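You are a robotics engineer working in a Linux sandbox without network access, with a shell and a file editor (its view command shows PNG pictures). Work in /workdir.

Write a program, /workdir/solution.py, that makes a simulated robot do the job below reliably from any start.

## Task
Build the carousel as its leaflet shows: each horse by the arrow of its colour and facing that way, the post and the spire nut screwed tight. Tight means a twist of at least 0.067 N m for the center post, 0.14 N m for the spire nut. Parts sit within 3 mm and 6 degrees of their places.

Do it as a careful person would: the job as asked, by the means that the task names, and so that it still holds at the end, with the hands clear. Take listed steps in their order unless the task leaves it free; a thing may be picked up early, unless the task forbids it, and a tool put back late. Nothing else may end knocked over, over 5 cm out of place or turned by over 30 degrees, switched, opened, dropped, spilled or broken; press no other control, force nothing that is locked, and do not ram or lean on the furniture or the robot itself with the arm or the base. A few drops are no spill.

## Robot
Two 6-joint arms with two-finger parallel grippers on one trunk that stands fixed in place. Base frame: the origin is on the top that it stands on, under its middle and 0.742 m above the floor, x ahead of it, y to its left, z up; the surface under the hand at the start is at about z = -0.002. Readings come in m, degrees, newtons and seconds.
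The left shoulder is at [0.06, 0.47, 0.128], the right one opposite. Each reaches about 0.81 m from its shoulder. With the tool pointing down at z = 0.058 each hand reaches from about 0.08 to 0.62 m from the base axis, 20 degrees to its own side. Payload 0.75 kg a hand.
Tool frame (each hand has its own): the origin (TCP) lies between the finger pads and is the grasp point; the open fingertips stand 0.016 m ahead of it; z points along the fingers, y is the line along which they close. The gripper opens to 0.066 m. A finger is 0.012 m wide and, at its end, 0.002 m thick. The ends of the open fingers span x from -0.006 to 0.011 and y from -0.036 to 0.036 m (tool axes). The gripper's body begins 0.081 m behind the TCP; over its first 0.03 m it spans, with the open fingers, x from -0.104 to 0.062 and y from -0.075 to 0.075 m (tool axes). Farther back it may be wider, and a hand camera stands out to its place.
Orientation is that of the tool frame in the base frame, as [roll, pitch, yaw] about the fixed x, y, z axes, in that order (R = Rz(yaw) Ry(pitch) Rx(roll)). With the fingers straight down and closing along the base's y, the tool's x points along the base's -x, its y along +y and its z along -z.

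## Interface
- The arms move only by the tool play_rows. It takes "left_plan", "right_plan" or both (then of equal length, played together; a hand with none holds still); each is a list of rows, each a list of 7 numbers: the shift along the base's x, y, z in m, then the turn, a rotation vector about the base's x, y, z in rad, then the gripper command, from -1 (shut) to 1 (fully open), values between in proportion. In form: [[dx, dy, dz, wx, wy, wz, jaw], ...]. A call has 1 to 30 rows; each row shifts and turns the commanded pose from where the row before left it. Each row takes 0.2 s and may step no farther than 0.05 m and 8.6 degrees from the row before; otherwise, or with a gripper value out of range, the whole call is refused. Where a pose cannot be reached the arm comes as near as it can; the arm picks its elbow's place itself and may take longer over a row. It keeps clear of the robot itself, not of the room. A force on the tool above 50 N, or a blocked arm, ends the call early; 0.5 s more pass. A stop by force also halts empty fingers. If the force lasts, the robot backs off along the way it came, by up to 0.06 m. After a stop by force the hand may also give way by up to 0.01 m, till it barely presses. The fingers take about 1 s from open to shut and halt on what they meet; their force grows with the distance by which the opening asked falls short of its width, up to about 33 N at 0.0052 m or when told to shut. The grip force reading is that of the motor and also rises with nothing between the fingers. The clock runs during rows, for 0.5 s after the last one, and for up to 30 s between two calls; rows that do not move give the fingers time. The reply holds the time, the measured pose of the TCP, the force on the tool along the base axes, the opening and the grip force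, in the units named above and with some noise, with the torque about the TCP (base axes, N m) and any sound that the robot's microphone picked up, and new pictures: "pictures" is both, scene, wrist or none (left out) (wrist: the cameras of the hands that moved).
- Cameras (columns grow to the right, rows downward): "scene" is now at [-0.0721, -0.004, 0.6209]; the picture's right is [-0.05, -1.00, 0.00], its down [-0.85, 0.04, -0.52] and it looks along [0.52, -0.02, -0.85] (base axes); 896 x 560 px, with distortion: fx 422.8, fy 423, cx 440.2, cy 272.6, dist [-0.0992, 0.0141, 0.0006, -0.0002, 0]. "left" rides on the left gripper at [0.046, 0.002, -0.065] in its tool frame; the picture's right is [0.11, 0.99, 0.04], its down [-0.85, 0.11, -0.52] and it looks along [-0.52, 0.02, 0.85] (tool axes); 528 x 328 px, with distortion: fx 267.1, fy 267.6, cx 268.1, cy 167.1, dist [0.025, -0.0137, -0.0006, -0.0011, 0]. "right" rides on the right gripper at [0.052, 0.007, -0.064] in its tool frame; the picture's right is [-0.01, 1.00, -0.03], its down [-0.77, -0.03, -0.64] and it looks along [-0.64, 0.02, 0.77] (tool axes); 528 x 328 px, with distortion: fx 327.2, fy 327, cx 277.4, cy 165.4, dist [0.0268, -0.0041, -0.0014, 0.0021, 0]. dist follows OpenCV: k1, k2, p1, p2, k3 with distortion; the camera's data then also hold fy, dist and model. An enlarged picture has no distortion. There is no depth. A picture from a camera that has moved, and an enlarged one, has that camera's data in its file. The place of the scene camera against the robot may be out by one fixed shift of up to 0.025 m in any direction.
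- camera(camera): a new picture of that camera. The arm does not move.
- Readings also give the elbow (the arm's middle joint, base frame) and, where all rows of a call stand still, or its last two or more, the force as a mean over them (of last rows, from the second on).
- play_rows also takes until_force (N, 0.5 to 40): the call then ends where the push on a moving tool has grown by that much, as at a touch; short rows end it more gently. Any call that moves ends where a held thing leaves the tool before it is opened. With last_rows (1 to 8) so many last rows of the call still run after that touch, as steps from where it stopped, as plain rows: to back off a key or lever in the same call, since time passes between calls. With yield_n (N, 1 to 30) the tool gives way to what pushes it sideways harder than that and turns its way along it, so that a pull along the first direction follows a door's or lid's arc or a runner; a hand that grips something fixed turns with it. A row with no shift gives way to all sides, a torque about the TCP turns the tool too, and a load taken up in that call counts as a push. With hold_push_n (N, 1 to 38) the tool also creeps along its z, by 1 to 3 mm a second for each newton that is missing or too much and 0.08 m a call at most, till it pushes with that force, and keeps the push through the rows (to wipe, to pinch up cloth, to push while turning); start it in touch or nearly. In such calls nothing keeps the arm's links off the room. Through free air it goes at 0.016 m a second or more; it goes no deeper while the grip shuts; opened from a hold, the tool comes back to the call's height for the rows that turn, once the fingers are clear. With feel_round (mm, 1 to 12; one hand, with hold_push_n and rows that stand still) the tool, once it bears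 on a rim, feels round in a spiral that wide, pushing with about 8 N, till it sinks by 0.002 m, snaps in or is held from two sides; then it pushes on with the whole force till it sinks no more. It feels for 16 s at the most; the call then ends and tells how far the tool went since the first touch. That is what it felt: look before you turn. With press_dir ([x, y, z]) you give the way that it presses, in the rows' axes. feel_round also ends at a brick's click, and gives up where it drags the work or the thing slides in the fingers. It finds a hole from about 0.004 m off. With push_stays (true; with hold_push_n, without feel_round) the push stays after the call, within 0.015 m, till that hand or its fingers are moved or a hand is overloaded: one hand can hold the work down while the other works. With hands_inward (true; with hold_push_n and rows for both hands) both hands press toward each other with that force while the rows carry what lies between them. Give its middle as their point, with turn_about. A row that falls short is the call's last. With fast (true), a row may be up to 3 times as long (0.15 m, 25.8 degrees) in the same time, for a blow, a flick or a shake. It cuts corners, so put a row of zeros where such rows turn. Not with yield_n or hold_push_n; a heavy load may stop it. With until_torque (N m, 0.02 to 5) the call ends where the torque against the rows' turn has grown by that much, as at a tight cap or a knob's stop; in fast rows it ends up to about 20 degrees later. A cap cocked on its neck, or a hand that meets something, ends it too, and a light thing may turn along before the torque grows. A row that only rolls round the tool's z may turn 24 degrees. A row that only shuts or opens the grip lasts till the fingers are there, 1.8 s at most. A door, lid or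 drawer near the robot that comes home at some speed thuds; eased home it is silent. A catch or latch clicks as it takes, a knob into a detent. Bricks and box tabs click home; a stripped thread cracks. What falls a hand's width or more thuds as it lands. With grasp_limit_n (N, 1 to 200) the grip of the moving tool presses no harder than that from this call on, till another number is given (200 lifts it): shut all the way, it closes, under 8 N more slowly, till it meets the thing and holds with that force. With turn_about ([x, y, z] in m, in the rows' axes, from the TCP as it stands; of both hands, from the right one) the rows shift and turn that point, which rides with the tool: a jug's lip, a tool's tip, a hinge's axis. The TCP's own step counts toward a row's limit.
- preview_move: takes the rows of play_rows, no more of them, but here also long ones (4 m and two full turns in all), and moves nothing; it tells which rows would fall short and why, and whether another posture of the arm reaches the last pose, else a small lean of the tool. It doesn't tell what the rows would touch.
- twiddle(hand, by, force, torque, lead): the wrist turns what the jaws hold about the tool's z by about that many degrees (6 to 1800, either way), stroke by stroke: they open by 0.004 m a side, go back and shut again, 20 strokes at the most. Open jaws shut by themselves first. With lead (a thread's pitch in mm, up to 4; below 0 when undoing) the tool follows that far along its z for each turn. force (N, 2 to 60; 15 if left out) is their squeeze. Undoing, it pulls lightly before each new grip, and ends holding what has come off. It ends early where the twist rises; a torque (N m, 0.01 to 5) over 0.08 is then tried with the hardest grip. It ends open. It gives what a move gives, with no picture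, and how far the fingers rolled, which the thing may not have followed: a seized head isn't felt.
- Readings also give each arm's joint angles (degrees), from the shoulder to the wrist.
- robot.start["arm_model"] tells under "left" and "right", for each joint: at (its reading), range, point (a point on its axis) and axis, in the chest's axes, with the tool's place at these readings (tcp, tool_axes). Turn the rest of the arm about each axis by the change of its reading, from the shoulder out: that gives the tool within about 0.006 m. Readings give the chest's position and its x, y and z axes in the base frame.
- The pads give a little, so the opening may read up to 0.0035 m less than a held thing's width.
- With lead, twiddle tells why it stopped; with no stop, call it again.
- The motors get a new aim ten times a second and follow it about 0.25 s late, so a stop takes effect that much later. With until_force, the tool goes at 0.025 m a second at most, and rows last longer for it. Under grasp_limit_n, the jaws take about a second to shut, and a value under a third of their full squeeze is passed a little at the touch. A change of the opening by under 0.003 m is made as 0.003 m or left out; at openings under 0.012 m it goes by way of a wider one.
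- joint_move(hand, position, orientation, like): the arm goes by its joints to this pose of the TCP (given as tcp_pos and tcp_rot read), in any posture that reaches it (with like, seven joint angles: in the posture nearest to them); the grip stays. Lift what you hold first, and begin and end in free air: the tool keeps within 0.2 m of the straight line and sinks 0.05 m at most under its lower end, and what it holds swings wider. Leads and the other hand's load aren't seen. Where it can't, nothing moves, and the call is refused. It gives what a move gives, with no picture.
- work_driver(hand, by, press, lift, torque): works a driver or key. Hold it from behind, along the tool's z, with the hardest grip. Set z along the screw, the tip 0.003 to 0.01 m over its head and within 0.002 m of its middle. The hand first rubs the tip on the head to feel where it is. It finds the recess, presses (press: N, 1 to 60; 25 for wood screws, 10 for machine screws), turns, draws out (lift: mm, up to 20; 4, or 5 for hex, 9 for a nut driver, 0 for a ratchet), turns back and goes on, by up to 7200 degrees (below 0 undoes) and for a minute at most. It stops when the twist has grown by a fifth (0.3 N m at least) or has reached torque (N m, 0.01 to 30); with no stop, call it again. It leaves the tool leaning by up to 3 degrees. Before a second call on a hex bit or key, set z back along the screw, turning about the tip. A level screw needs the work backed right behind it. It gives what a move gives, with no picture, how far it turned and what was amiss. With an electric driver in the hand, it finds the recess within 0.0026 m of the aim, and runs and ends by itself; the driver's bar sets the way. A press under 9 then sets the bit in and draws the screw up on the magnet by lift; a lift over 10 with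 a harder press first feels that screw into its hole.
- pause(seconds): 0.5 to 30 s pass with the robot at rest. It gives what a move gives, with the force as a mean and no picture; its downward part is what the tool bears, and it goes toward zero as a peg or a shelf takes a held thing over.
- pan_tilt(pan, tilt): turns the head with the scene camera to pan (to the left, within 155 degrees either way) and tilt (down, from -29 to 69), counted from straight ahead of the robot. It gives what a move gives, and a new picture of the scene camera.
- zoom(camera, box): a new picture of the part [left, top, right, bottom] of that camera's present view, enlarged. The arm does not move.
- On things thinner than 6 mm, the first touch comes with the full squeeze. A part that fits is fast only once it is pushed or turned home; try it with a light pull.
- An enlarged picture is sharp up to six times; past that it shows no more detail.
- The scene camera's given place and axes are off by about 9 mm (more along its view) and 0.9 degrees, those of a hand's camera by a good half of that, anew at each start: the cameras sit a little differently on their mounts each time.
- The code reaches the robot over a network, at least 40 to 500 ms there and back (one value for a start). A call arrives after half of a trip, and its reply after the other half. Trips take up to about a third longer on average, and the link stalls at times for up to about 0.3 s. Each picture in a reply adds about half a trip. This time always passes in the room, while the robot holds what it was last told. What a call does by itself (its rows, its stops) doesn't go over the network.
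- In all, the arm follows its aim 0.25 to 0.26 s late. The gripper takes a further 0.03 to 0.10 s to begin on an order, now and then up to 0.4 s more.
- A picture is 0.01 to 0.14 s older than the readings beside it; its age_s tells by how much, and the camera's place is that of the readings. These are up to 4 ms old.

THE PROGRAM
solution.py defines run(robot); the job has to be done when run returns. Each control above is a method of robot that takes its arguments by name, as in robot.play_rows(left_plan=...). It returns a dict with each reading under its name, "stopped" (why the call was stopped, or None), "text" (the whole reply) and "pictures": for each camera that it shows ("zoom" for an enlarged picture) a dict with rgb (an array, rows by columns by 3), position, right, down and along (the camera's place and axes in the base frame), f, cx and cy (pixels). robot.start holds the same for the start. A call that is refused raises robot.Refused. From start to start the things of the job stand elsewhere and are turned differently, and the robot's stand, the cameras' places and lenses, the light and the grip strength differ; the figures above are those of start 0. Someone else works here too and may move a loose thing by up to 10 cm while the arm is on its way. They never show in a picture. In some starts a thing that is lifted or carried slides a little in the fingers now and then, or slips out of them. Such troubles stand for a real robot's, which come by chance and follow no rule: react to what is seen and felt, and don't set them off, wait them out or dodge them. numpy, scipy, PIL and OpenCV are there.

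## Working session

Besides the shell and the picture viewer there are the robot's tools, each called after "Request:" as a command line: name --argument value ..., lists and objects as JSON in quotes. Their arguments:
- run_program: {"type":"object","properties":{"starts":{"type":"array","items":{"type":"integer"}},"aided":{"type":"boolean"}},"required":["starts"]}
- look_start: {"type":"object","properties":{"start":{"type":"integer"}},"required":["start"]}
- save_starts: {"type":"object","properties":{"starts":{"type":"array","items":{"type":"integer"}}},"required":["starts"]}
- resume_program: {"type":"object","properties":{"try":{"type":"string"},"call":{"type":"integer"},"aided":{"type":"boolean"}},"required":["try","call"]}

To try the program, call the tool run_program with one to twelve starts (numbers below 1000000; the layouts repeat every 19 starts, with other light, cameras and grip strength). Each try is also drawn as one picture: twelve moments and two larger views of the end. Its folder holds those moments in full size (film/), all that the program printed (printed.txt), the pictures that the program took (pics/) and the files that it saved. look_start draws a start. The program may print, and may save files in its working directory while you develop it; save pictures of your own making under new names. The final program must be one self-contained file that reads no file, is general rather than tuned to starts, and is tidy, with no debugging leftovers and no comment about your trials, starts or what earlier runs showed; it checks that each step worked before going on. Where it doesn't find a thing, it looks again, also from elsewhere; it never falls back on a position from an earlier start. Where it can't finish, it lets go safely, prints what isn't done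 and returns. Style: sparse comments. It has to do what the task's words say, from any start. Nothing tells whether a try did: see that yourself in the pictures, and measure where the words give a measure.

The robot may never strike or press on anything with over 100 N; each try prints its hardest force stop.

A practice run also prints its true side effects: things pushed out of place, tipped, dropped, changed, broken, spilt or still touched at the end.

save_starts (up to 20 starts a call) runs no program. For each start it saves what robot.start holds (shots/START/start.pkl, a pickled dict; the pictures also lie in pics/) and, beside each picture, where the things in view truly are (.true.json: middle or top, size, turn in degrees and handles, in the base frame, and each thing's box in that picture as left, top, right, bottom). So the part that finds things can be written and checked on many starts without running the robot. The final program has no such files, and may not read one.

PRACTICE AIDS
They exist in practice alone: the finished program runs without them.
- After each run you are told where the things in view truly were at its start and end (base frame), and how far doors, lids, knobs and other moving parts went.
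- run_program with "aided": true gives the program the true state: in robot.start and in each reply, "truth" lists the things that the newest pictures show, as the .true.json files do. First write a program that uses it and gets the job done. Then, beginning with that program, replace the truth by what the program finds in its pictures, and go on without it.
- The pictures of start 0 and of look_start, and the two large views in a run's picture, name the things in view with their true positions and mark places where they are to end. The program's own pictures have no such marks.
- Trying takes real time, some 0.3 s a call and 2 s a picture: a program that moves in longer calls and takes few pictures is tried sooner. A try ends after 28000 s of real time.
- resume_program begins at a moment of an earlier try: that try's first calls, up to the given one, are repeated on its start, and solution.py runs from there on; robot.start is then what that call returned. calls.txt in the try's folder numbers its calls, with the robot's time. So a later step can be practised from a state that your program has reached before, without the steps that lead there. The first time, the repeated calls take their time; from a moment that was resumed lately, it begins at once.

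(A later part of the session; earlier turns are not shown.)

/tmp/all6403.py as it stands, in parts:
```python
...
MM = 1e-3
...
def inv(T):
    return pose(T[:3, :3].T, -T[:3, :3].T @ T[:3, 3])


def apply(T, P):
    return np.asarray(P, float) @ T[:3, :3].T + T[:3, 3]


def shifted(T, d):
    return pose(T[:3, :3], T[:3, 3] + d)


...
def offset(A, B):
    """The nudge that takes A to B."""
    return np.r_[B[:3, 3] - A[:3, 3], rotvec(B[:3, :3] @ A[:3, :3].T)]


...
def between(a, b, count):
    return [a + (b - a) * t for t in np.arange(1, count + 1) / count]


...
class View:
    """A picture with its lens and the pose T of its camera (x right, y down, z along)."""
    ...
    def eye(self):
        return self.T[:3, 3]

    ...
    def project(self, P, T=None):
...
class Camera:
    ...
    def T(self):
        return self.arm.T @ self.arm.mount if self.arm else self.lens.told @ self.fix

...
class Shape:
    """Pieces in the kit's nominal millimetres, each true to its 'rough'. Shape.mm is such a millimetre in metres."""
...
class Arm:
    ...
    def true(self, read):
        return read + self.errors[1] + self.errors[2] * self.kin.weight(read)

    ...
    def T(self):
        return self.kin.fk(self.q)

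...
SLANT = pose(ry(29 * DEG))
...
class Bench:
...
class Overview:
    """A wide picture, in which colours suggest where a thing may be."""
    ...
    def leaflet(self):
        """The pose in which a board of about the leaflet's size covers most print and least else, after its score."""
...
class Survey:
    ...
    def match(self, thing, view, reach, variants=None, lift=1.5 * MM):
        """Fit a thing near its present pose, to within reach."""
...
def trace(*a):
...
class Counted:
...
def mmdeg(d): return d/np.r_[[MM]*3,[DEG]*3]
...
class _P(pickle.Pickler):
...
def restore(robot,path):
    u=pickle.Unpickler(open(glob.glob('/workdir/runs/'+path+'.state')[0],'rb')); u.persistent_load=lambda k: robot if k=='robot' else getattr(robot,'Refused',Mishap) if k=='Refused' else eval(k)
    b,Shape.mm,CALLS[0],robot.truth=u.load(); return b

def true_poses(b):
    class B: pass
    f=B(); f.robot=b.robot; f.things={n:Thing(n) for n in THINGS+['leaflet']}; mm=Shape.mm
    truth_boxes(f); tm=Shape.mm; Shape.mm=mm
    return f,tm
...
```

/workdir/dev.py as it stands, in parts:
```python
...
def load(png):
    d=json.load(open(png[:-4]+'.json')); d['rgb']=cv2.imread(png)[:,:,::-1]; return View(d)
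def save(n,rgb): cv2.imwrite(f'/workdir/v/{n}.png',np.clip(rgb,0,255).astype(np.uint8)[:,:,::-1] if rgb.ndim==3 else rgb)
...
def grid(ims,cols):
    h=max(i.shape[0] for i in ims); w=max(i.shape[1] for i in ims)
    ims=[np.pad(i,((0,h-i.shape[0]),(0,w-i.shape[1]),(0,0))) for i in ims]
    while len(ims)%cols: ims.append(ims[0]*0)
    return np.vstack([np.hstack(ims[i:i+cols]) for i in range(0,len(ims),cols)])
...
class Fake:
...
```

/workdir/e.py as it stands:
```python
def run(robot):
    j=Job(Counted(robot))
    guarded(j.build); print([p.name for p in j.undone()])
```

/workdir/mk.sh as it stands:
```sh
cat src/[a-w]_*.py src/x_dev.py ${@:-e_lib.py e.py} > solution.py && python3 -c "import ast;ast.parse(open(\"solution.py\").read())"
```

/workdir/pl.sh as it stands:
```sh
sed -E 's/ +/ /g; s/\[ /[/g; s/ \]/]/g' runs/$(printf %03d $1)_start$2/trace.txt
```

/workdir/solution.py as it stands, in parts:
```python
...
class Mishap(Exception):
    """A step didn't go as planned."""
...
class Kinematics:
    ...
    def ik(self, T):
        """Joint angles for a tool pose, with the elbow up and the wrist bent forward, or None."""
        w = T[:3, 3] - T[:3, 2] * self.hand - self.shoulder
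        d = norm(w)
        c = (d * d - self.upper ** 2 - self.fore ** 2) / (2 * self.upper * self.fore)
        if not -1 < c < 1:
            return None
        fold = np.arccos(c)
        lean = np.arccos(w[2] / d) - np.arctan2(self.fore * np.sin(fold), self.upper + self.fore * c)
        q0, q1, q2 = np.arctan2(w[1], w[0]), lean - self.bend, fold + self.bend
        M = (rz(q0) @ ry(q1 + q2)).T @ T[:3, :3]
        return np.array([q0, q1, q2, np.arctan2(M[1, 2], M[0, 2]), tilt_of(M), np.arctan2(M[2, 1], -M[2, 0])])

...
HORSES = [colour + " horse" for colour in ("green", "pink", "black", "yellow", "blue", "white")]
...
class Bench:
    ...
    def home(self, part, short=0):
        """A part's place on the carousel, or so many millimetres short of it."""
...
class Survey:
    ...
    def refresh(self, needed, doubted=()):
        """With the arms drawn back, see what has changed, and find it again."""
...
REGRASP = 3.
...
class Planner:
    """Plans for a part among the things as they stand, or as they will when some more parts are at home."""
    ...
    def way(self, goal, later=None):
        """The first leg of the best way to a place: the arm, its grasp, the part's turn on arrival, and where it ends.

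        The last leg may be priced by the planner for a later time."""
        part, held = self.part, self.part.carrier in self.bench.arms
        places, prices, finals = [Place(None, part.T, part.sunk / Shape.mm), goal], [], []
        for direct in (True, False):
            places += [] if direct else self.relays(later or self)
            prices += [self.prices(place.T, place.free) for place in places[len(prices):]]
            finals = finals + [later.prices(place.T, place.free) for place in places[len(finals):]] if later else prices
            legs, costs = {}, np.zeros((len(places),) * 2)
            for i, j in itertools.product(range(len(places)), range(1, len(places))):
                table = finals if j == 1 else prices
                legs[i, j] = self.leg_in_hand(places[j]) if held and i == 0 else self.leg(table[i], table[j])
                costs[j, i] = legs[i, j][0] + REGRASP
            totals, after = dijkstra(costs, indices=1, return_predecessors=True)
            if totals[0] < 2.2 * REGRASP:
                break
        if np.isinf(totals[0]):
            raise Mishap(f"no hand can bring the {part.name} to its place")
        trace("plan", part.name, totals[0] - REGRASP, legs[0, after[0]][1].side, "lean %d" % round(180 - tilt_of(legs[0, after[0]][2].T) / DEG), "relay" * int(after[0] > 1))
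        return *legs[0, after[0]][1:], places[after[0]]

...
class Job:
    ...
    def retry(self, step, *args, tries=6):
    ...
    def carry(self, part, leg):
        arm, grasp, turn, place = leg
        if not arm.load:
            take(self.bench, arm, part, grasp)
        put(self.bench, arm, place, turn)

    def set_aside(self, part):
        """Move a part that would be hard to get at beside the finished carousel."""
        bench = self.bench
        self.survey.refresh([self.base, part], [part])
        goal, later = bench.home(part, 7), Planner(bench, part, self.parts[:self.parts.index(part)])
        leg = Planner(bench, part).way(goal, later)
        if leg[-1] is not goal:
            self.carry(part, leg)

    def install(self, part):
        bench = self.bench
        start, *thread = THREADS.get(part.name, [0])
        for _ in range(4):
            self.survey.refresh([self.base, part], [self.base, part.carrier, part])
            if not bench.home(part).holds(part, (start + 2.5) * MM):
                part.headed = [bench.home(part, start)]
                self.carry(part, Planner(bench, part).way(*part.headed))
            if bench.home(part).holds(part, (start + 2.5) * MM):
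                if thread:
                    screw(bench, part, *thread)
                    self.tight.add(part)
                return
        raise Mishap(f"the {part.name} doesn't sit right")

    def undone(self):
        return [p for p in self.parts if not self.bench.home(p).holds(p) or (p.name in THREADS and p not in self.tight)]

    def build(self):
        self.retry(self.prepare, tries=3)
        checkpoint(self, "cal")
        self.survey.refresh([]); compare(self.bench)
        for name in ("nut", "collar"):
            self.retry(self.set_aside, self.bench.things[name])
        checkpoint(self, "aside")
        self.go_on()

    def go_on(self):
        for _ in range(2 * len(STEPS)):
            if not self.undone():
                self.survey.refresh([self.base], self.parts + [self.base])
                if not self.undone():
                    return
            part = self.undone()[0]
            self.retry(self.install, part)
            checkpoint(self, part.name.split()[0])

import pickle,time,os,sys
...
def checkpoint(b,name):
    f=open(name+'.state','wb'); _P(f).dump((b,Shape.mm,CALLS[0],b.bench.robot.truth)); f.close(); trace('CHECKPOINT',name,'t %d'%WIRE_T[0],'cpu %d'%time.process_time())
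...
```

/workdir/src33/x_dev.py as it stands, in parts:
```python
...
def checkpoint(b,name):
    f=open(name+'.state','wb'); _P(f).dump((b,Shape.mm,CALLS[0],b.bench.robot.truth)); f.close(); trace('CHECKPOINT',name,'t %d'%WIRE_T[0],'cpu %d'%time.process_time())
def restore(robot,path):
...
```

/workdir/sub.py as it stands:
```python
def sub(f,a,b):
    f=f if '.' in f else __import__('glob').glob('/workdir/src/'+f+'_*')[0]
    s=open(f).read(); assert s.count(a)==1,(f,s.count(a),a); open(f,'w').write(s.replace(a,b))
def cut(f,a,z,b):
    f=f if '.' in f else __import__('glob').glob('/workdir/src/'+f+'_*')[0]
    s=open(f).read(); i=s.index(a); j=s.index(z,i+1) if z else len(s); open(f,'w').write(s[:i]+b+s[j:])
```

View /workdir/v/a.png

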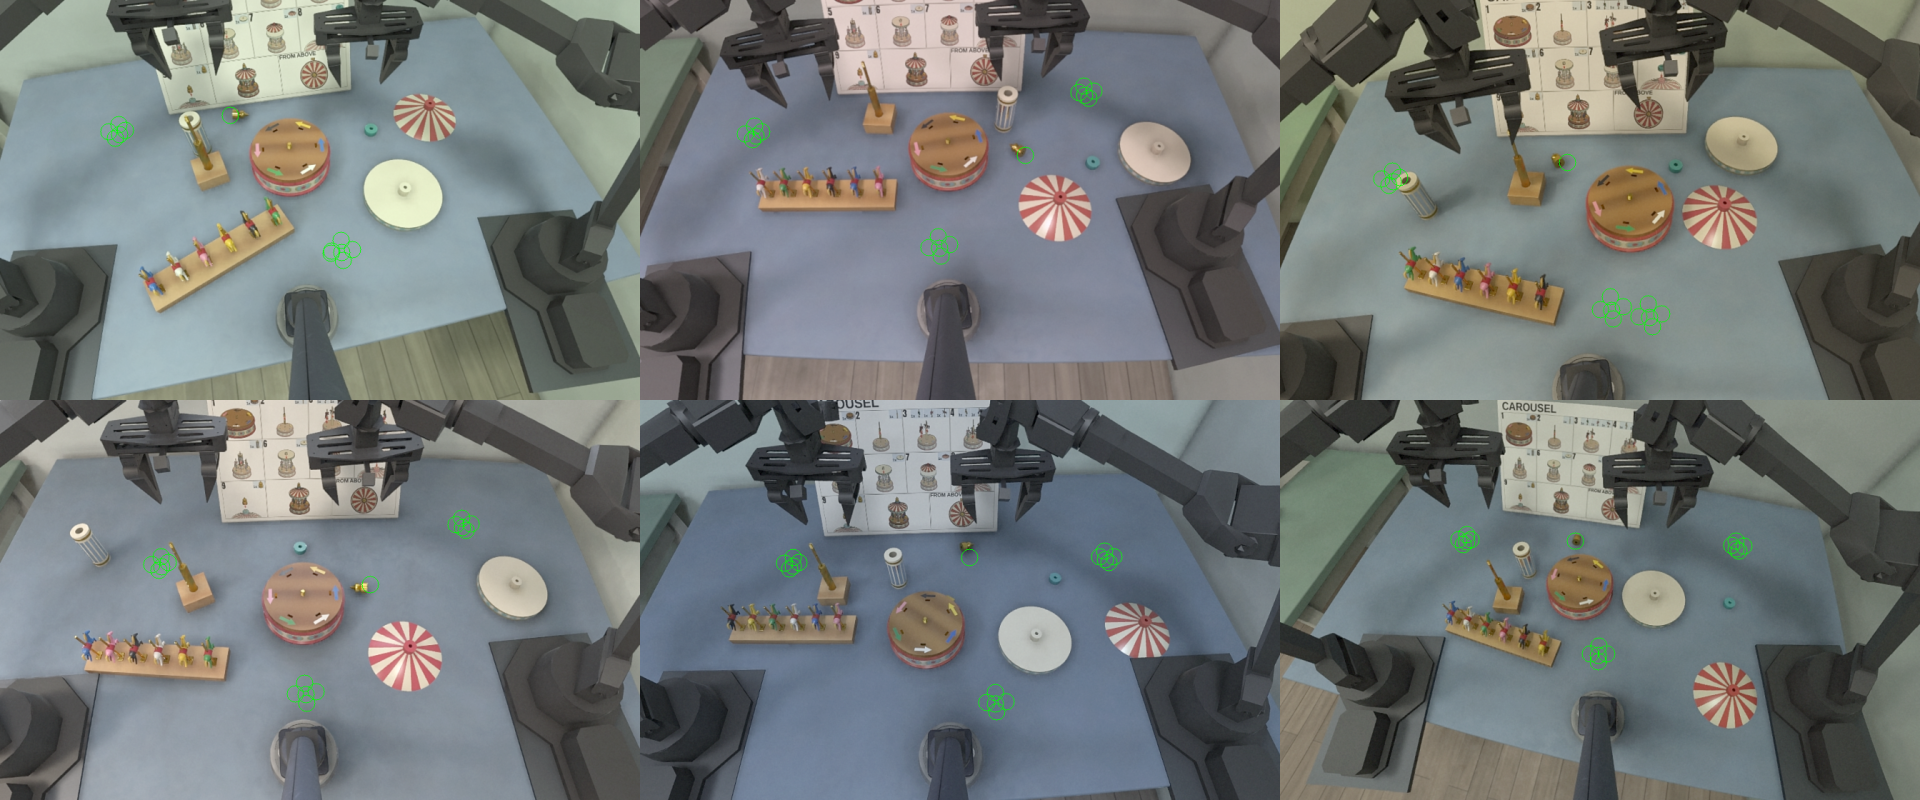

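```bash
cd /workdir && cat > t.py <<'E'
from sub import *
cut('m','''    def set_aside(''','''    def install(''','''    def set_aside(self, part):
        """If it can be done now, move a part that would be hard to get at beside the finished carousel."""
        bench = self.bench
        self.survey.refresh([self.base, part], [part])
        goal, later = bench.home(part, 7), Planner(bench, part, self.parts[:self.parts.index(part)])
        leg = Planner(bench, part).way(goal, later)
        if leg and leg[-1] is not goal:
            self.carry(part, leg)

''')
sub('m','''        arm, grasp, turn, place = leg
''','''        if not leg:
            raise Mishap(f"no hand can bring the {part.name} to its place")
        arm, grasp, turn, place = leg
''')
sub('m','''        for name in ("nut", "collar"):
            self.retry(self.set_aside, self.bench.things[name])
        checkpoint(self, "aside")
''','')
sub('m','''            part = self.undone()[0]
''','''            part = self.undone()[0]
            for small in self.parts[-2:] if part.name in ("post", HORSES[0], "disc") else ():
                self.retry(self.set_aside, small)
''')
sub('l','''            raise Mishap(f"no hand can bring the {part.name} to its place")
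''','''            return None
''')
sub('l','''                costs[j, i] = legs[i, j][0] + REGRASP
''','''                costs[j, i] = np.inf if held and later and (i, j) == (0, 1) else legs[i, j][0] + REGRASP
''')
E
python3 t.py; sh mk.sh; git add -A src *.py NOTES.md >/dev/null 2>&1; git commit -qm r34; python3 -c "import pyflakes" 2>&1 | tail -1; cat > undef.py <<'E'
import ast,builtins,symtable,sys,re
s=open(sys.argv[1] if len(sys.argv)>1 else 'solution.py').read(); t=symtable.symtable(s,'s','exec'); g={x.get_name() for x in t.get_symbols() if x.is_assigned() or x.is_imported() or x.is_namespace()}
def w(t):
    for x in t.get_symbols():
        if x.is_global() and x.is_referenced() and x.get_name() not in g and not hasattr(builtins,x.get_name()): print('undefined',x.get_name(),'in',t.get_name())
        if t.get_type()=='function' and x.is_local() and not x.is_referenced() and not x.is_parameter() and x.get_name()!='_' and not any(x.get_name() in c.get_identifiers() for c in t.get_children()): print('unused local',x.get_name(),'in',t.get_name())
    for c in t.get_children(): w(c)
w(t)
print('once:',[n for n in g|set(re.findall(r'def (\w+)',s))|set(re.findall(r'self\.(\w+)',s)) if len(re.findall(r'\b'+n+r'\b',s))==1])
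E
python3 undef.py
```

```text
ModuleNotFoundError: No module named 'pyflakes'
unused local local in depth
unused local at in home
unused local taken in seats
unused local y in limbs
unused local arrow in arrow_costs
unused local wood in arrow_costs
unused local x in arrow_costs
unused local ray in watch
unused local screen in bare
unused local board in leaflet
unused local apart in suggest
unused local places in face_arrows
unused local p in in_seats
unused local holder in search
unused local built in __init__
unused local own in __init__
unused local balls in __init__
unused local space in leg_in_hand
unused local tool in gauge
unused local sunk in turn
unused local c in fill_truth
once: ['__getattr__', 'persistent_id', 'fill_truth', 'restore', 'least_squares', 'io']bash: git: command not found
```

Request:
run_program --starts '[2,9,33]' --aided true

```text
start 2: the program ran to its end; ended at 1829 s after 1093 calls; force stops 0; side effects: none; picture: runs/034_start2/film.png
truly, at the start (base frame, m): carousel base middle [0.257, -0.096, 0.026], turned -87.0 degrees; white carousel horse middle [0.123, 0.07, 0.047], turned -2.0 degrees; blue carousel horse middle [0.132, 0.3, 0.047], turned -2.0 degrees; yellow carousel horse middle [0.126, 0.162, 0.047], turned -2.0 degrees; black carousel horse middle [0.13, 0.254, 0.047], turned 2.0 degrees; pink carousel horse middle [0.128, 0.208, 0.047], turned -2.0 degrees; green carousel horse middle [0.125, 0.116, 0.047], turned -2.0 degrees; mirror drum middle [0.36, 0.065, 0.042], turned 68.0 degrees; ceiling disc middle [0.24, -0.282, 0.007], turned -73.0 degrees; striped canopy middle [0.245, -0.526, 0.012], turned 71.0 degrees; canopy collar middle [0.352, -0.173, -0.004], turned 111.0 degrees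; center post middle [0.223, 0.105, 0.083], turned 3.0 degrees; spire nut middle [0.376, -0.122, 0.001], turned -89.0 degrees; post holder middle [0.223, 0.105, 0.006], turned -42.0 degrees; horse holder middle [0.126, 0.185, -0.001], turned -92.0 degrees; carousel leaflet middle [0.586, -0.043, 0.119], turned -73.0 degrees
truly, at the end (base frame, m): carousel base middle [0.254, -0.093, 0.026], turned -91.0 degrees; white carousel horse middle [0.202, -0.119, 0.087], turned -60.0 degrees; green carousel horse middle [0.201, -0.067, 0.087], turned -120.0 degrees; ceiling disc middle [0.247, -0.092, 0.158], turned -153.0 degrees; striped canopy middle [0.247, -0.092, 0.179], turned 156.0 degrees; canopy collar middle [0.246, -0.092, 0.207], turned 19.0 degrees; spire nut middle [0.246, -0.092, 0.232], turned 159.0 degrees
Trying again: the canopy isn't where it was.
[]

start 9: the program ran to its end; ended at 2305 s after 1069 calls; force stops 0; side effects: none; picture: runs/034_start9/film.png
truly, at the start (base frame, m): carousel base middle [0.313, -0.109, 0.032], turned -77.0 degrees; white carousel horse middle [0.211, 0.227, 0.053], turned -20.0 degrees; blue carousel horse middle [0.195, 0.184, 0.053], turned -20.0 degrees; yellow carousel horse middle [0.164, 0.098, 0.053], turned -20.0 degrees; black carousel horse middle [0.148, 0.055, 0.053], turned -21.0 degrees; pink carousel horse middle [0.18, 0.141, 0.053], turned -20.0 degrees; green carousel horse middle [0.227, 0.27, 0.053], turned -20.0 degrees; mirror drum middle [0.372, 0.283, 0.048], turned -40.0 degrees; ceiling disc middle [0.443, -0.381, 0.014], turned -84.0 degrees; striped canopy middle [0.279, -0.284, 0.019], turned 76.0 degrees; canopy collar middle [0.405, -0.225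, 0.003], turned 47.0 degrees; center post middle [0.387, 0.079, 0.089], turned -13.0 degrees; spire nut middle [0.46, 0.018, 0.007], turned 20.0 degrees; post holder middle [0.387, 0.079, 0.012], turned -103.0 degrees; horse holder middle [0.186, 0.163, 0.006], turned -110.0 degrees; carousel leaflet middle [0.62, -0.075, 0.13], turned -98.0 degrees
truly, at the end (base frame, m): carousel base middle [0.297, -0.106, 0.032], turned -76.0 degrees; white carousel horse middle [0.253, -0.145, 0.093], turned -47.0 degrees; pink carousel horse middle [0.276, -0.058, 0.093], turned -167.0 degrees; green carousel horse middle [0.239, -0.095, 0.093], turned -107.0 degrees; ceiling disc middle [0.289, -0.109, 0.163], turned 15.0 degrees; striped canopy middle [0.289, -0.109, 0.185], turned 87.0 degrees; canopy collar middle [0.289, -0.108, 0.213], turned 9.0 degrees; spire nut middle [0.289, -0.108, 0.237], turned 147.0 degrees
[]

start 33: the program ran to its end; ended at 2131 s after 984 calls; force stops 0; side effects: none; picture: runs/034_start33/film.png
truly, at the start (base frame, m): carousel base middle [0.174, -0.08, 0.028], turned 77.0 degrees; white carousel horse middle [0.237, -0.252, 0.049], turned 175.0 degrees; blue carousel horse middle [0.229, -0.341, 0.049], turned 175.0 degrees; yellow carousel horse middle [0.233, -0.296, 0.049], turned 177.0 degrees; black carousel horse middle [0.222, -0.43, 0.049], turned 175.0 degrees; pink carousel horse middle [0.218, -0.475, 0.049], turned 175.0 degrees; green carousel horse middle [0.225, -0.386, 0.049], turned 173.0 degrees; mirror drum middle [0.093, -0.223, 0.044], turned -112.0 degrees; ceiling disc middle [0.236, 0.145, 0.01], turned 78.0 degrees; striped canopy middle [0.403, 0.333, 0.015], turned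 33.0 degrees; canopy collar middle [0.102, 0.212, -0.001], turned -102.0 degrees; center post middle [0.005, -0.136, 0.084], turned 48.0 degrees; spire nut middle [0.076, 0.066, 0.004], turned 6.0 degrees; horse holder middle [0.229, -0.364, 0.002], turned 85.0 degrees; post holder middle [0.005, -0.136, 0.008], turned 68.0 degrees
truly, at the end (base frame, m): carousel base middle [0.173, -0.078, 0.028], turned 76.0 degrees; yellow carousel horse middle [0.144, -0.045, 0.088], turned -132.0 degrees; black carousel horse middle [0.133, -0.094, 0.088], turned -74.0 degrees; ceiling disc middle [0.181, -0.08, 0.157], turned 170.0 degrees; striped canopy middle [0.181, -0.08, 0.178], turned -115.0 degrees; canopy collar middle [0.181, -0.08, 0.205], turned -28.0 degrees; spire nut middle [0.181, -0.08, 0.229], turned -113.0 degrees; horse holder middle [0.228, -0.364, 0.002], turned 85.0 degrees
[]
```

```bash
cd /workdir && cp -r src src34; cat > lg.py <<'E'
import sys,re,glob
# lg.py RUN START [from_call to_call]: compact log;  with -b: brief (only the unusual)
B_='-b' in sys.argv; A=[a for a in sys.argv if a!='-b']
for f in sorted(glob.glob('/workdir/runs/%03d_start%s/trace.txt'%(int(A[1]),A[2]))):
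  a,b=(map(int,A[3:5]) if len(A)>3 else (0,1e9)); out='##'+f.split('/')[-2]; ng=0; scr=False; tw=[]
  r=lambda s,d=1:' '.join(('%.*f'%(d,float(x))).replace('0.','.',1) if abs(float(x))<1 else '%.*f'%(d,float(x)) for x in s.split())
  for l in open(f):
    m=re.match(r'c(\d+) +(.*)',re.sub(' +',' ',l))
    if not m or not a<=int(m[1])<=b: continue
    t=m[2]; B=re.findall(r'\[(.*?)\]',t); k=t.split()[0]
    if k in('suggest','cal','seated','arrows'): continue
    if k in('gauge','marks','locate','match','spun'):
        F=B[0].split(); sh=[float(x) for x in F[1:-2]]; S='/'.join('%d'%(x*100) for x in sh); low=min(x for x in sh+[1] if x>0)
    if B_:
        if k=='gauge':
            ng+=1; last=r(B[2]); d=[float(x) for x in B[1].split()]
            if low<.35 or max(map(abs,d[3:]))>7 or max(map(abs,d[:2]))>7: out+=' g%s %s(%s)'%(F[0],S,r(B[1],0))
        elif k=='marks': d=[float(x) for x in B[1].split()]; out+=' m%s %s(%s)'%(F[0],S,r(B[1],0)) if min(sh[:2])>0 and min(sh[:2])<.35 or max(map(abs,d))>3 else ''
        elif k=='locate': d=[float(x) for x in B[1].split()]; out+=' loc%s %s(%s)'%(F[0],S,r(B[1],0)) if low<.45 or max(map(abs,d))>5 else ''
        elif k=='turn': tw.append(t.split()[-3].replace('0.','.'))
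        elif k=='spun': tw+=['SPUN']*(sh[0]>max(float(t.split()[-2])+.15,.55))
        elif k=='screwed': out+=' scr %s [%s]'%(r(B[0]).split()[-1],' '.join(tw[-3:])); tw=[]
        elif k=='plan': w=t.replace(' horse','').split(); out+=' %s:%.1f%s%s%s'%(w[1],float(w[2]),w[3][0],w[5],'R'*('relay' in t)) if float(w[2])>2.5 else ''
        elif k=='strokes': w=r(B[0],0).split(); out+=' (%d) st%s/%d'%(ng,w[0],int(w[2])-int(w[3])); ng=0
        elif k=='CHECKPOINT': out+=' %s%s@%s'%(t.split()[1],'(%d)'%ng if ng>5 else '',m[1]); ng=0; tt=t.split(None,2)[2]
        elif k=='COMPARE': out+=' '+t.split()[2]+' '+';'.join(x for x in t.split(';')[1:] if 'LOST' in x or 'notruth' not in x and max(map(abs,map(int,re.findall(r'-?\d+',x))))>(25 if 'leaflet' in x else 5))
        elif k=='strains': out+=' chi'+t.split()[1]
        elif k in('match','gap','scene','leaflet'): pass
        else: out+='\n c%s %s |'%(m[1],t[:300])
        continue
    if k=='gauge': d=[float(x) for x in B[1].split()]; out+=' g%s %s(%s)%s'%(F[0],S,r(B[2]),(' t'+t.split()[-1] if float(t.split()[-1])>1.5 else '')+(' R%d'%max(map(abs,d[3:])) if max(map(abs,d[3:]))>3 else ''))
    elif k=='marks': d=[float(x) for x in B[1].split()]; out+=' m%s %s(%s)'%(F[0],S,r(B[1])) if low<.55 or max(map(abs,d))>2 else ''
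    elif k=='match': out+=' M:%s%s %s'%(t.split()[1],F[0],S) if sh[0]<.55 else ''
    elif k=='spun': out+=' s%s/%s'%(S,t.split()[-2]) if sh[0]>float(t.split()[-2])+.05 else ''
    elif k=='locate': out+=' loc%s %s(%s)'%(F[0],S,r(B[1],0))
    elif k=='turn': out+=' '+t.split()[-3].replace('0.','.')
    elif k=='gap': out+=' gap'+t.split()[1]
    elif k=='CHECKPOINT': out+=' ==c%s %s'%(m[1],t[11:])
    else: out+='\nc%s %s'%(m[1],t[:400])
  print(out)
E
python3 lg.py 34 '*' -b; grep -h "scene\|leaflet 0" runs/034*/trace.txt | cut -c1-120
```

```text
##034_start2 chi4 chi21 cal@59 1.003  drum LOST; leaflet 25,38,-0/-14 (4) st0/150 scr -.5 [.18 .19 .21] post(10)@324 green@377 pink@424 black@466 yellow@510 blue:3.5l0R blue(8)@603 white@643 drum@688 disc@747 loc#318 13/7(1 -1 0 -1 1 -0)
 c761 MISHAP the canopy isn't where it was | canopy@798 collar@837 (4) st10/150 scr .0 [.09 .22 .44] nut(16)@1087
##034_start33 chi15 chi35 cal@64 1.003  leaflet -72,-196,-9/-15 nut:4.8l75 (4) st0/150 scr .4 [.03 .16 .25] post(7)@256 nut:4.8l75 green@305 pink@352 black(10)@430 yellow@468 blue@516 white@555 drum@593 nut:5.2l75 disc@650 canopy@695 collar@733 nut:4.8l75 (4) st10/150 scr .4 [.09 .16 .34] nut(16)@978
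##034_start9 chi12 chi74 cal@57 1.006  (4) st0/150 scr .0 [.17 .18 .24] post(9)@300 nut:15.1l120R green@371 pink(6)@435 black@477 yellow@521 blue@570 white@612 drum:3.3l10R drum@679 nut:2.6l62 disc@729 canopy@765 collar@808 nut:2.6l62 (4) st10/135 scr .3 [-.05 .05 .34] nut(19)@1062
c4 leaflet 0.046 [483.54 -79.85] 15.46
c59 scene [#24 0.93 n327 st1] [  2.36 -23.25  -7.89  -0.89   0.17   0.32] 1.00 0.04
c60 leaflet 0.044 [525.39 -31.65] 3.36
c4 leaflet 0.005 [-255.07  -42.65] 95.21
c6 leaflet 0.000 [-178.58  160.07] 141.80
c8 leaflet 0.015 [-150.01 -245.04] 156.57
c10 leaflet 0.000 [250.   0.] 0.00
c12 leaflet 0.000 [250.   0.] 0.00
c64 scene [#24 0.92 n324 st1] [ 3.7   9.88  2.77 -0.85  0.9  -0.41] 0.98 0.02
c65 leaflet 0.006 [-293.21  -54.49] 88.21
c4 leaflet 0.052 [513.96 -41.16] -6.21
c57 scene [#24 0.94 n331 st3] [11.19 23.42 -5.39 -0.84  0.75  1.98] 1.00 0.02
c58 leaflet 0.052 [513.31 -71.38] -9.41
```

```bash
cd /workdir && sh pl.sh 34 2 | grep -E "canopy|drum" | grep -E "match|suggest|plan" | cut -c1-120 | head -30; sed -n '755,764p' runs/034_start2/calls.txt | cut -c1-100; cat > t.py <<'E'
from dev import *
ims=[]
for s,c in ((2,60),(33,8),(33,65),(9,58)):
    j=restore(Counted(Fake(s)),'034_start%d/post'%s); b=j.bench; v=load(glob.glob('runs/034_start%d/pics/%03d_*.png'%(s,c+1))[0]) if glob.glob('runs/034_start%d/pics/%03d_scene.png'%(s,c+1)) else None
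    if v is None: print(sorted(os.listdir('runs/034_start%d/pics'%s))[:90:2]); continue
    v.T=v.told@b.scene.fix; im=(255*(v.rgb/255.)**.7).astype(np.uint8)
    cv2.polylines(im,[v.project(apply(b.leaflet.T@SLANT,np.array([(0,-212,0),(0,212,0),(0,212,300),(0,-212,300)])*MM)).astype(np.int32)],True,(0,255,0)); ims.append(im)
save('a',grid(ims,2))
E
python3 t.py
```

```text
c8 suggest canopy 0.65 [258.53 -544.46 5.58]
c9 match canopy [#3 0.80 n153 st0] [248.62 -537.96 2.68] yaw -1
c61 suggest canopy 0.69 [251.49 -517.6 0.58]
c62 match canopy [#26 0.73 n149 st0] [250.82 -524.72 -9.2] yaw 5
c71 suggest drum 0.55 [461.68 76.87 11.83]
c72 match drum [#42 0.24 n56 st0] [489.85 32.19 12.81] yaw -74
c72 suggest drum 0.55 [421.72 80.36 41.79]
c73 match drum [#43 0.12 n35 st0] [433.35 73.82 -9.2] yaw -0
c73 suggest drum 0.52 [401.89 72.57 41.79]
c74 match drum [#44 0.23 n68 st0] [373.16 67.6 -9.2] yaw -7
c74 suggest drum 0.52 [444.8 95.34 11.83]
c75 match drum [#45 0.22 n53 st0] [483.68 30.78 11.13] yaw -114
c79 suggest drum 0.55 [461.68 76.87 11.83]
c80 match drum [#49 0.24 n57 st0] [489.82 32.17 12.85] yaw -75
c80 suggest drum 0.54 [421.72 80.36 41.79]
c81 match drum [#50 0.13 n37 st0] [433.31 73.91 -9.2] yaw -0
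c81 suggest drum 0.52 [400.47 76.64 41.79]
c82 match drum [#51 0.25 n71 st0] [371.6 67.12 -9.2] yaw -1
c82 suggest drum 0.51 [444.8 95.34 11.83]
c83 match drum [#52 0.18 n41 st0] [447.86 129.04 11.73] yaw -112
c85 suggest drum 0.55 [461.68 76.87 11.83]
c86 match drum [#54 0.24 n57 st0] [489.84 32.16 12.83] yaw -75
c86 suggest drum 0.54 [421.72 80.36 41.79]
c87 match drum [#55 0.13 n36 st0] [407.25 72.87 -9.2] yaw -2
c87 suggest drum 0.52 [401.89 72.57 41.79]
c88 match drum [#56 0.23 n67 st0] [373.59 66.18 -9.2] yaw -5
c88 suggest drum 0.51 [444.8 95.34 11.83]
c89 match drum [#57 0.22 n53 st0] [483.66 30.79 11.16] yaw -118
c94 suggest drum 0.55 [461.68 76.87 11.83]
c95 match drum [#62 0.24 n57 st0] [489.87 32.18 12.77] yaw -75
755 1286.3 s zoom
756 1286.9 s zoom
757 1287.0 s zoom
758 1289.9 s play_rows
759 1293.3 s play_rows
760 1293.4 s zoom
761 1293.5 s zoom
762 1294.8 s play_rows
763 1295.7 s play_rows
764 1299.1 s play_rows
['000_left.json', '000_right.json', '000_scene.json', '004_scene.json', '005_scene.json', '006_scene.json', '007_scene.json', '008_zoom.json', '009_zoom.json', '010_zoom.json', '011_zoom.json', '013_zoom.json', '016_left.json', '020_zoom.json', '025_zoom.json', '029_zoom.json', '033_zoom.json', '036_zoom.json', '038_zoom.json', '041_zoom.json', '043_zoom.json', '049_right.json', '053_right.json', '059_zoom.json', '062_zoom.json', '066_zoom.json', '068_zoom.json', '071_zoom.json', '073_zoom.json', '075_zoom.json', '079_zoom.json', '080_scene.json', '081_zoom.json', '082_zoom.json', '083_zoom.json', '084_zoom.json', '085_zoom.json', '086_zoom.json', '087_zoom.json', '088_zoom.json', '089_zoom.json', '090_zoom.json', '092_zoom.json', '093_zoom.json', '094_zoom.json']
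['000_left.json', '000_right.json', '000_scene.json', '004_scene.json', '005_scene.json', '006_scene.json', '007_scene.json', '008_scene.json', '009_scene.json', '010_scene.json', '011_scene.json', '012_scene.json', '013_scene.json', '014_scene.json', '015_scene.json', '016_zoom.json', '017_zoom.json', '018_zoom.json', '020_zoom.json', '021_zoom.json', '024_left.json', '029_zoom.json', '036_zoom.json', '039_zoom.json', '042_zoom.json', '047_zoom.json', '050_zoom.json', '053_zoom.json', '056_zoom.json', '061_right.json', '065_right.json', '068_zoom.json', '070_zoom.json', '073_zoom.json', '075_zoom.json', '078_zoom.json', '080_zoom.json', '083_zoom.json', '085_zoom.json', '086_scene.json', '087_zoom.json', '088_zoom.json', '089_zoom.json', '090_zoom.json', '091_zoom.json']
['000_left.json', '000_right.json', '000_scene.json', '004_scene.json', '005_scene.json', '006_scene.json', '007_scene.json', '008_zoom.json', '009_zoom.json', '010_zoom.json', '012_zoom.json', '013_zoom.json', '016_left.json', '021_zoom.json', '024_zoom.json', '029_zoom.json', '032_zoom.json', '036_zoom.json', '039_zoom.json', '042_zoom.json', '045_zoom.json', '050_right.json', '054_zoom.json', '057_zoom.json', '059_zoom.json', '063_zoom.json', '067_zoom.json', '070_zoom.json', '072_zoom.json', '075_zoom.json', '079_zoom.json', '080_scene.json', '081_zoom.json', '082_zoom.json', '083_zoom.json', '084_zoom.json', '085_zoom.json', '086_zoom.json', '087_zoom.json', '088_zoom.json', '090_zoom.json', '091_zoom.json', '092_zoom.json', '093_zoom.json', '094_zoom.json']
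```

```bash
cd /workdir && sh pl.sh 34 2 | grep -E "match canopy" | cut -c1-120 | head; cat > t.py <<'E'
from dev import *
ims=[]
for s,c in ((2,80),(33,9),(33,11),(9,80)):
    j=restore(Counted(Fake(s)),'034_start%d/post'%s); b=j.bench; v=load('runs/034_start%d/pics/%03d_scene.png'%(s,c))
    v.T=v.told@b.scene.fix; im=(255*(v.rgb/255.)**.7).astype(np.uint8)
    cv2.polylines(im,[v.project(apply(b.leaflet.T@SLANT,np.array([(0,-212,0),(0,212,0),(0,212,300),(0,-212,300)])*MM)).astype(np.int32)],True,(0,255,0)); ims.append(im)
save('a',grid(ims,2))
E
python3 t.py
```

```text
c9 match canopy [#3 0.80 n153 st0] [248.62 -537.96 2.68] yaw -1
c62 match canopy [#26 0.73 n149 st0] [250.82 -524.72 -9.2] yaw 5
c755 match canopy [#315 0.76 n155 st0] [250.83 -524.75 -9.2] yaw 8
c768 match canopy [#321 0.18 n29 st1] [254.32 -87.55 159.34] yaw 31
c769 match canopy [#322 0.74 n150 st0] [307.96 -556.58 -9.2] yaw 8
c804 match canopy [#335 0.64 n99 st0] [251.65 -92.5 157.15] yaw 92
```

View /workdir/v/a.png

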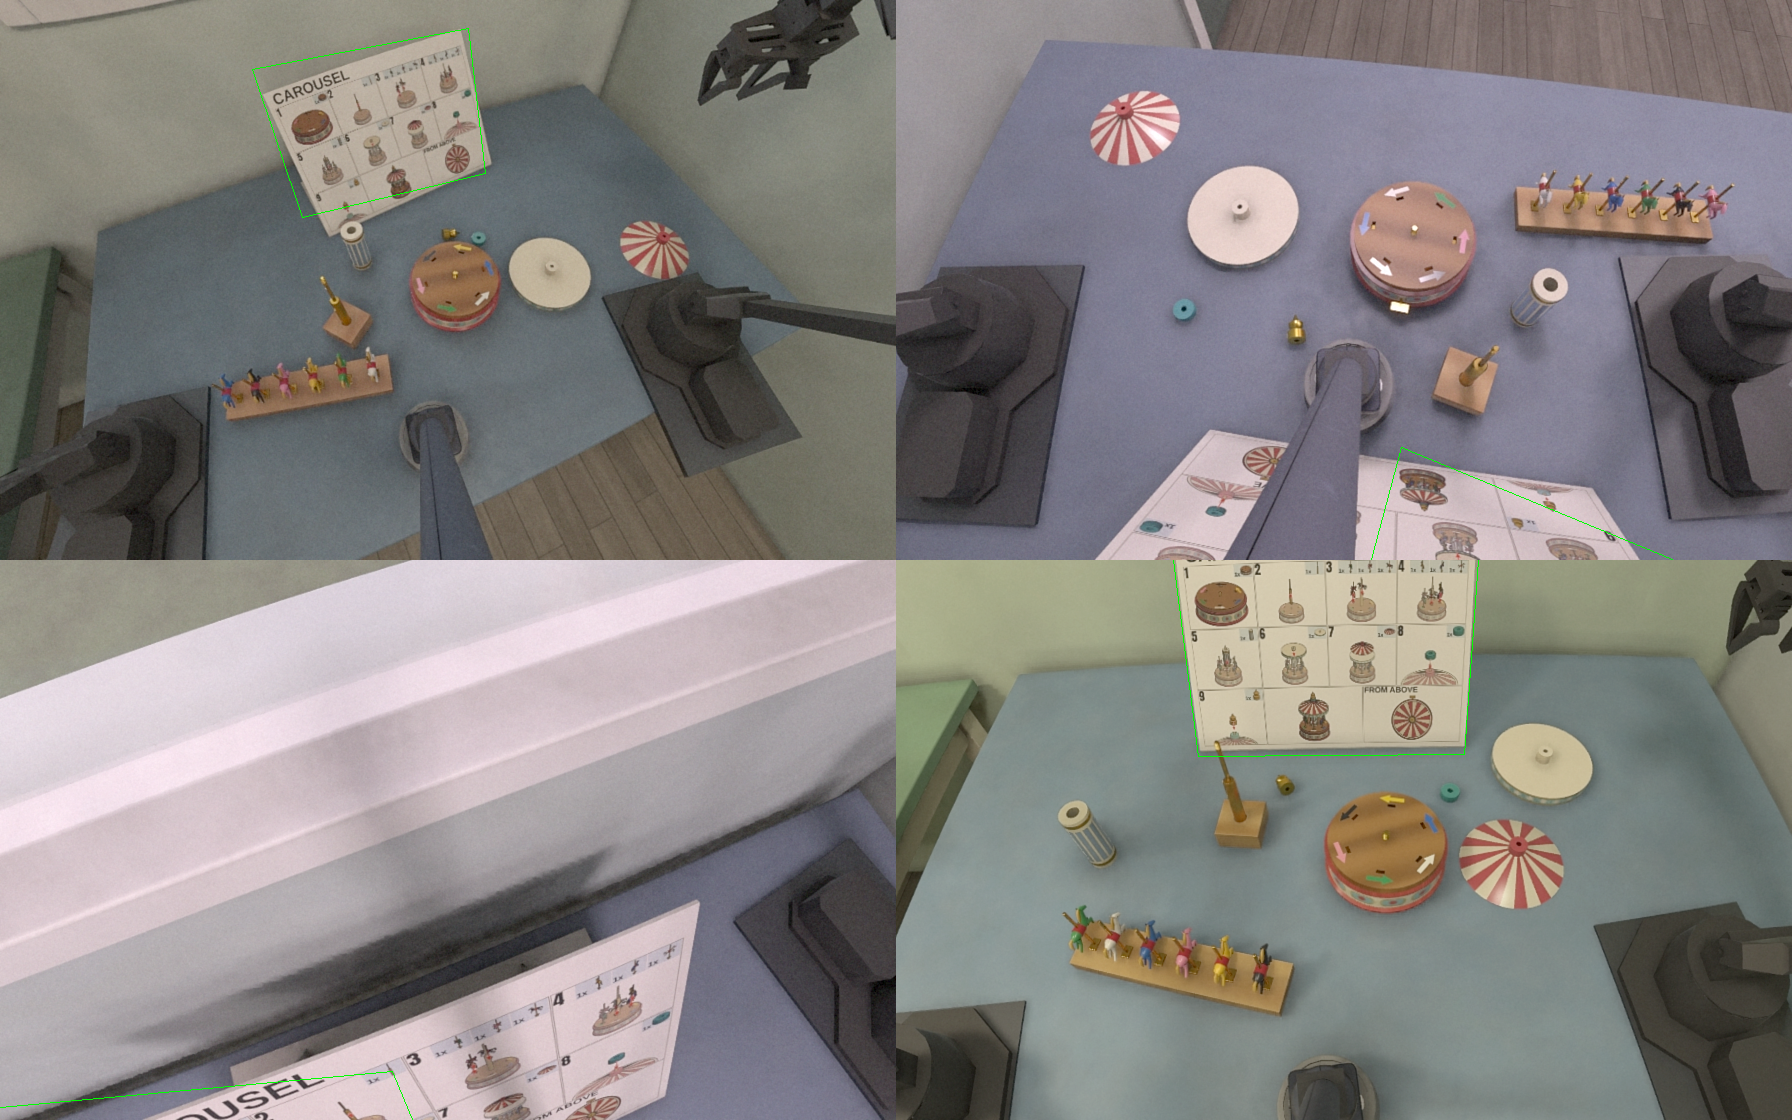

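```bash
cd /workdir; cat > lf.py <<'E'
from dev import *
import dev
class F2(Fake):
    def camera(s,camera): return {'pictures':{camera:s.start['pictures'][camera]}}
def case(n):
    b=Bench(F2(n)); f,Shape.mm=true_poses(b); b.table=f.table
    v=b.scene.lens; th=json.load(open(f'shots/{n}/pics/000_scene.true.json'))['things']
    th=[t for t in th if t['name'] in('canopy collar','spire nut','post holder','ceiling disc','mirror drum') and 'box' in t]
    C=np.array([t['centre'] for t in th]); B=np.array([np.reshape(t['box'],(2,2)).mean(0) for t in th])
    x=least_squares(lambda x:np.r_[(v.project(C,shifted(v.told,x))-B).ravel(),x*100],np.zeros(3)).x; b.scene.fix=inv(v.told)@shifted(v.told,x)
    return b,f
def runcase(r,s,c):
    b=restore(Counted(Fake(s)),'%03d_start%d/cal'%(r,s)).bench; f,_=true_poses(b); p='runs/%03d_start%d/pics/%03d_scene'%(r,s,c); d=json.load(open(p+'.json')); d['rgb']=cv2.imread(p+'.png')[:,:,::-1]
    b.scene.robot=F2(s); b.scene.robot.start['pictures']['scene']=d; b.scene.lens=View(d); b.leaflet.found=b.things['base'].found=False
    return b,f
if __name__=='__main__':
  ims=[]
  for a in sys.argv[1:]:
    b,f=runcase(*map(int,a.split(','))) if ',' in a else case(int(a)); o=Overview(b,b.scene); M=[]; m=o.masked; o.masked=lambda *a:M.append(m(*a)) or M[-1]
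    sc,T=o.leaflet(); tr=f.things['leaflet']; v=o.view
    print(a,'%.3f'%sc,mmdeg(offset(np.eye(4),inv(tr.T)@T))[[0,1,5]].round().astype(int) if tr.found else None,end=' | ',flush=True)
    im=(v.rgb*.6+np.dstack([(M[-1][...,0]+.6*M[-1][...,1])*120,0*M[0][...,0],(1-M[0][...,1])*60])).clip(0,255).astype(np.uint8)
    C=np.array([(0,-212,0),(0,212,0),(0,212,300),(0,-212,300)])*MM
    cv2.polylines(im,[v.project(apply(T@SLANT,np.vstack([between(p,q,20) for p,q in zip(C,np.roll(C,-1,0))]))).astype(np.int32)],True,(0,255,0),2); ims.append(cv2.resize(im,(400,250),interpolation=cv2.INTER_AREA))
  save('a',grid(ims,4))
E
python3 lf.py 34,2,80 34,33,9 34,33,5 34,9,80 0 5 8 14; python3 - <<'E'
import json,glob
print([t['size'] for n in range(0,38,3) for t in json.load(open(f'/workdir/shots/{n}/pics/000_scene.true.json'))['things'] if 'leaflet' in t['name']])
E
```

```text
34,2,80 0.044 [ 39  29 -14] | 34,33,9 0.014 [ 76 -17  28] | 34,33,5 0.006 [207  32 -82] | 34,9,80 0.052 [-10 -11  -1] | 0 0.030 [ -1 -12  -5] | 5 0.029 [-11  14   0] | 8 0.021 [-10   8   2] | 14 0.026 None | [[0.409, 0.188, 0.258], [0.428, 0.196, 0.27], [0.426, 0.195, 0.269], [0.422, 0.193, 0.266], [0.406, 0.186, 0.257], [0.407, 0.187, 0.257], [0.436, 0.2, 0.275], [0.416, 0.191, 0.263], [0.44, 0.202, 0.278], [0.438, 0.201, 0.276]]
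```

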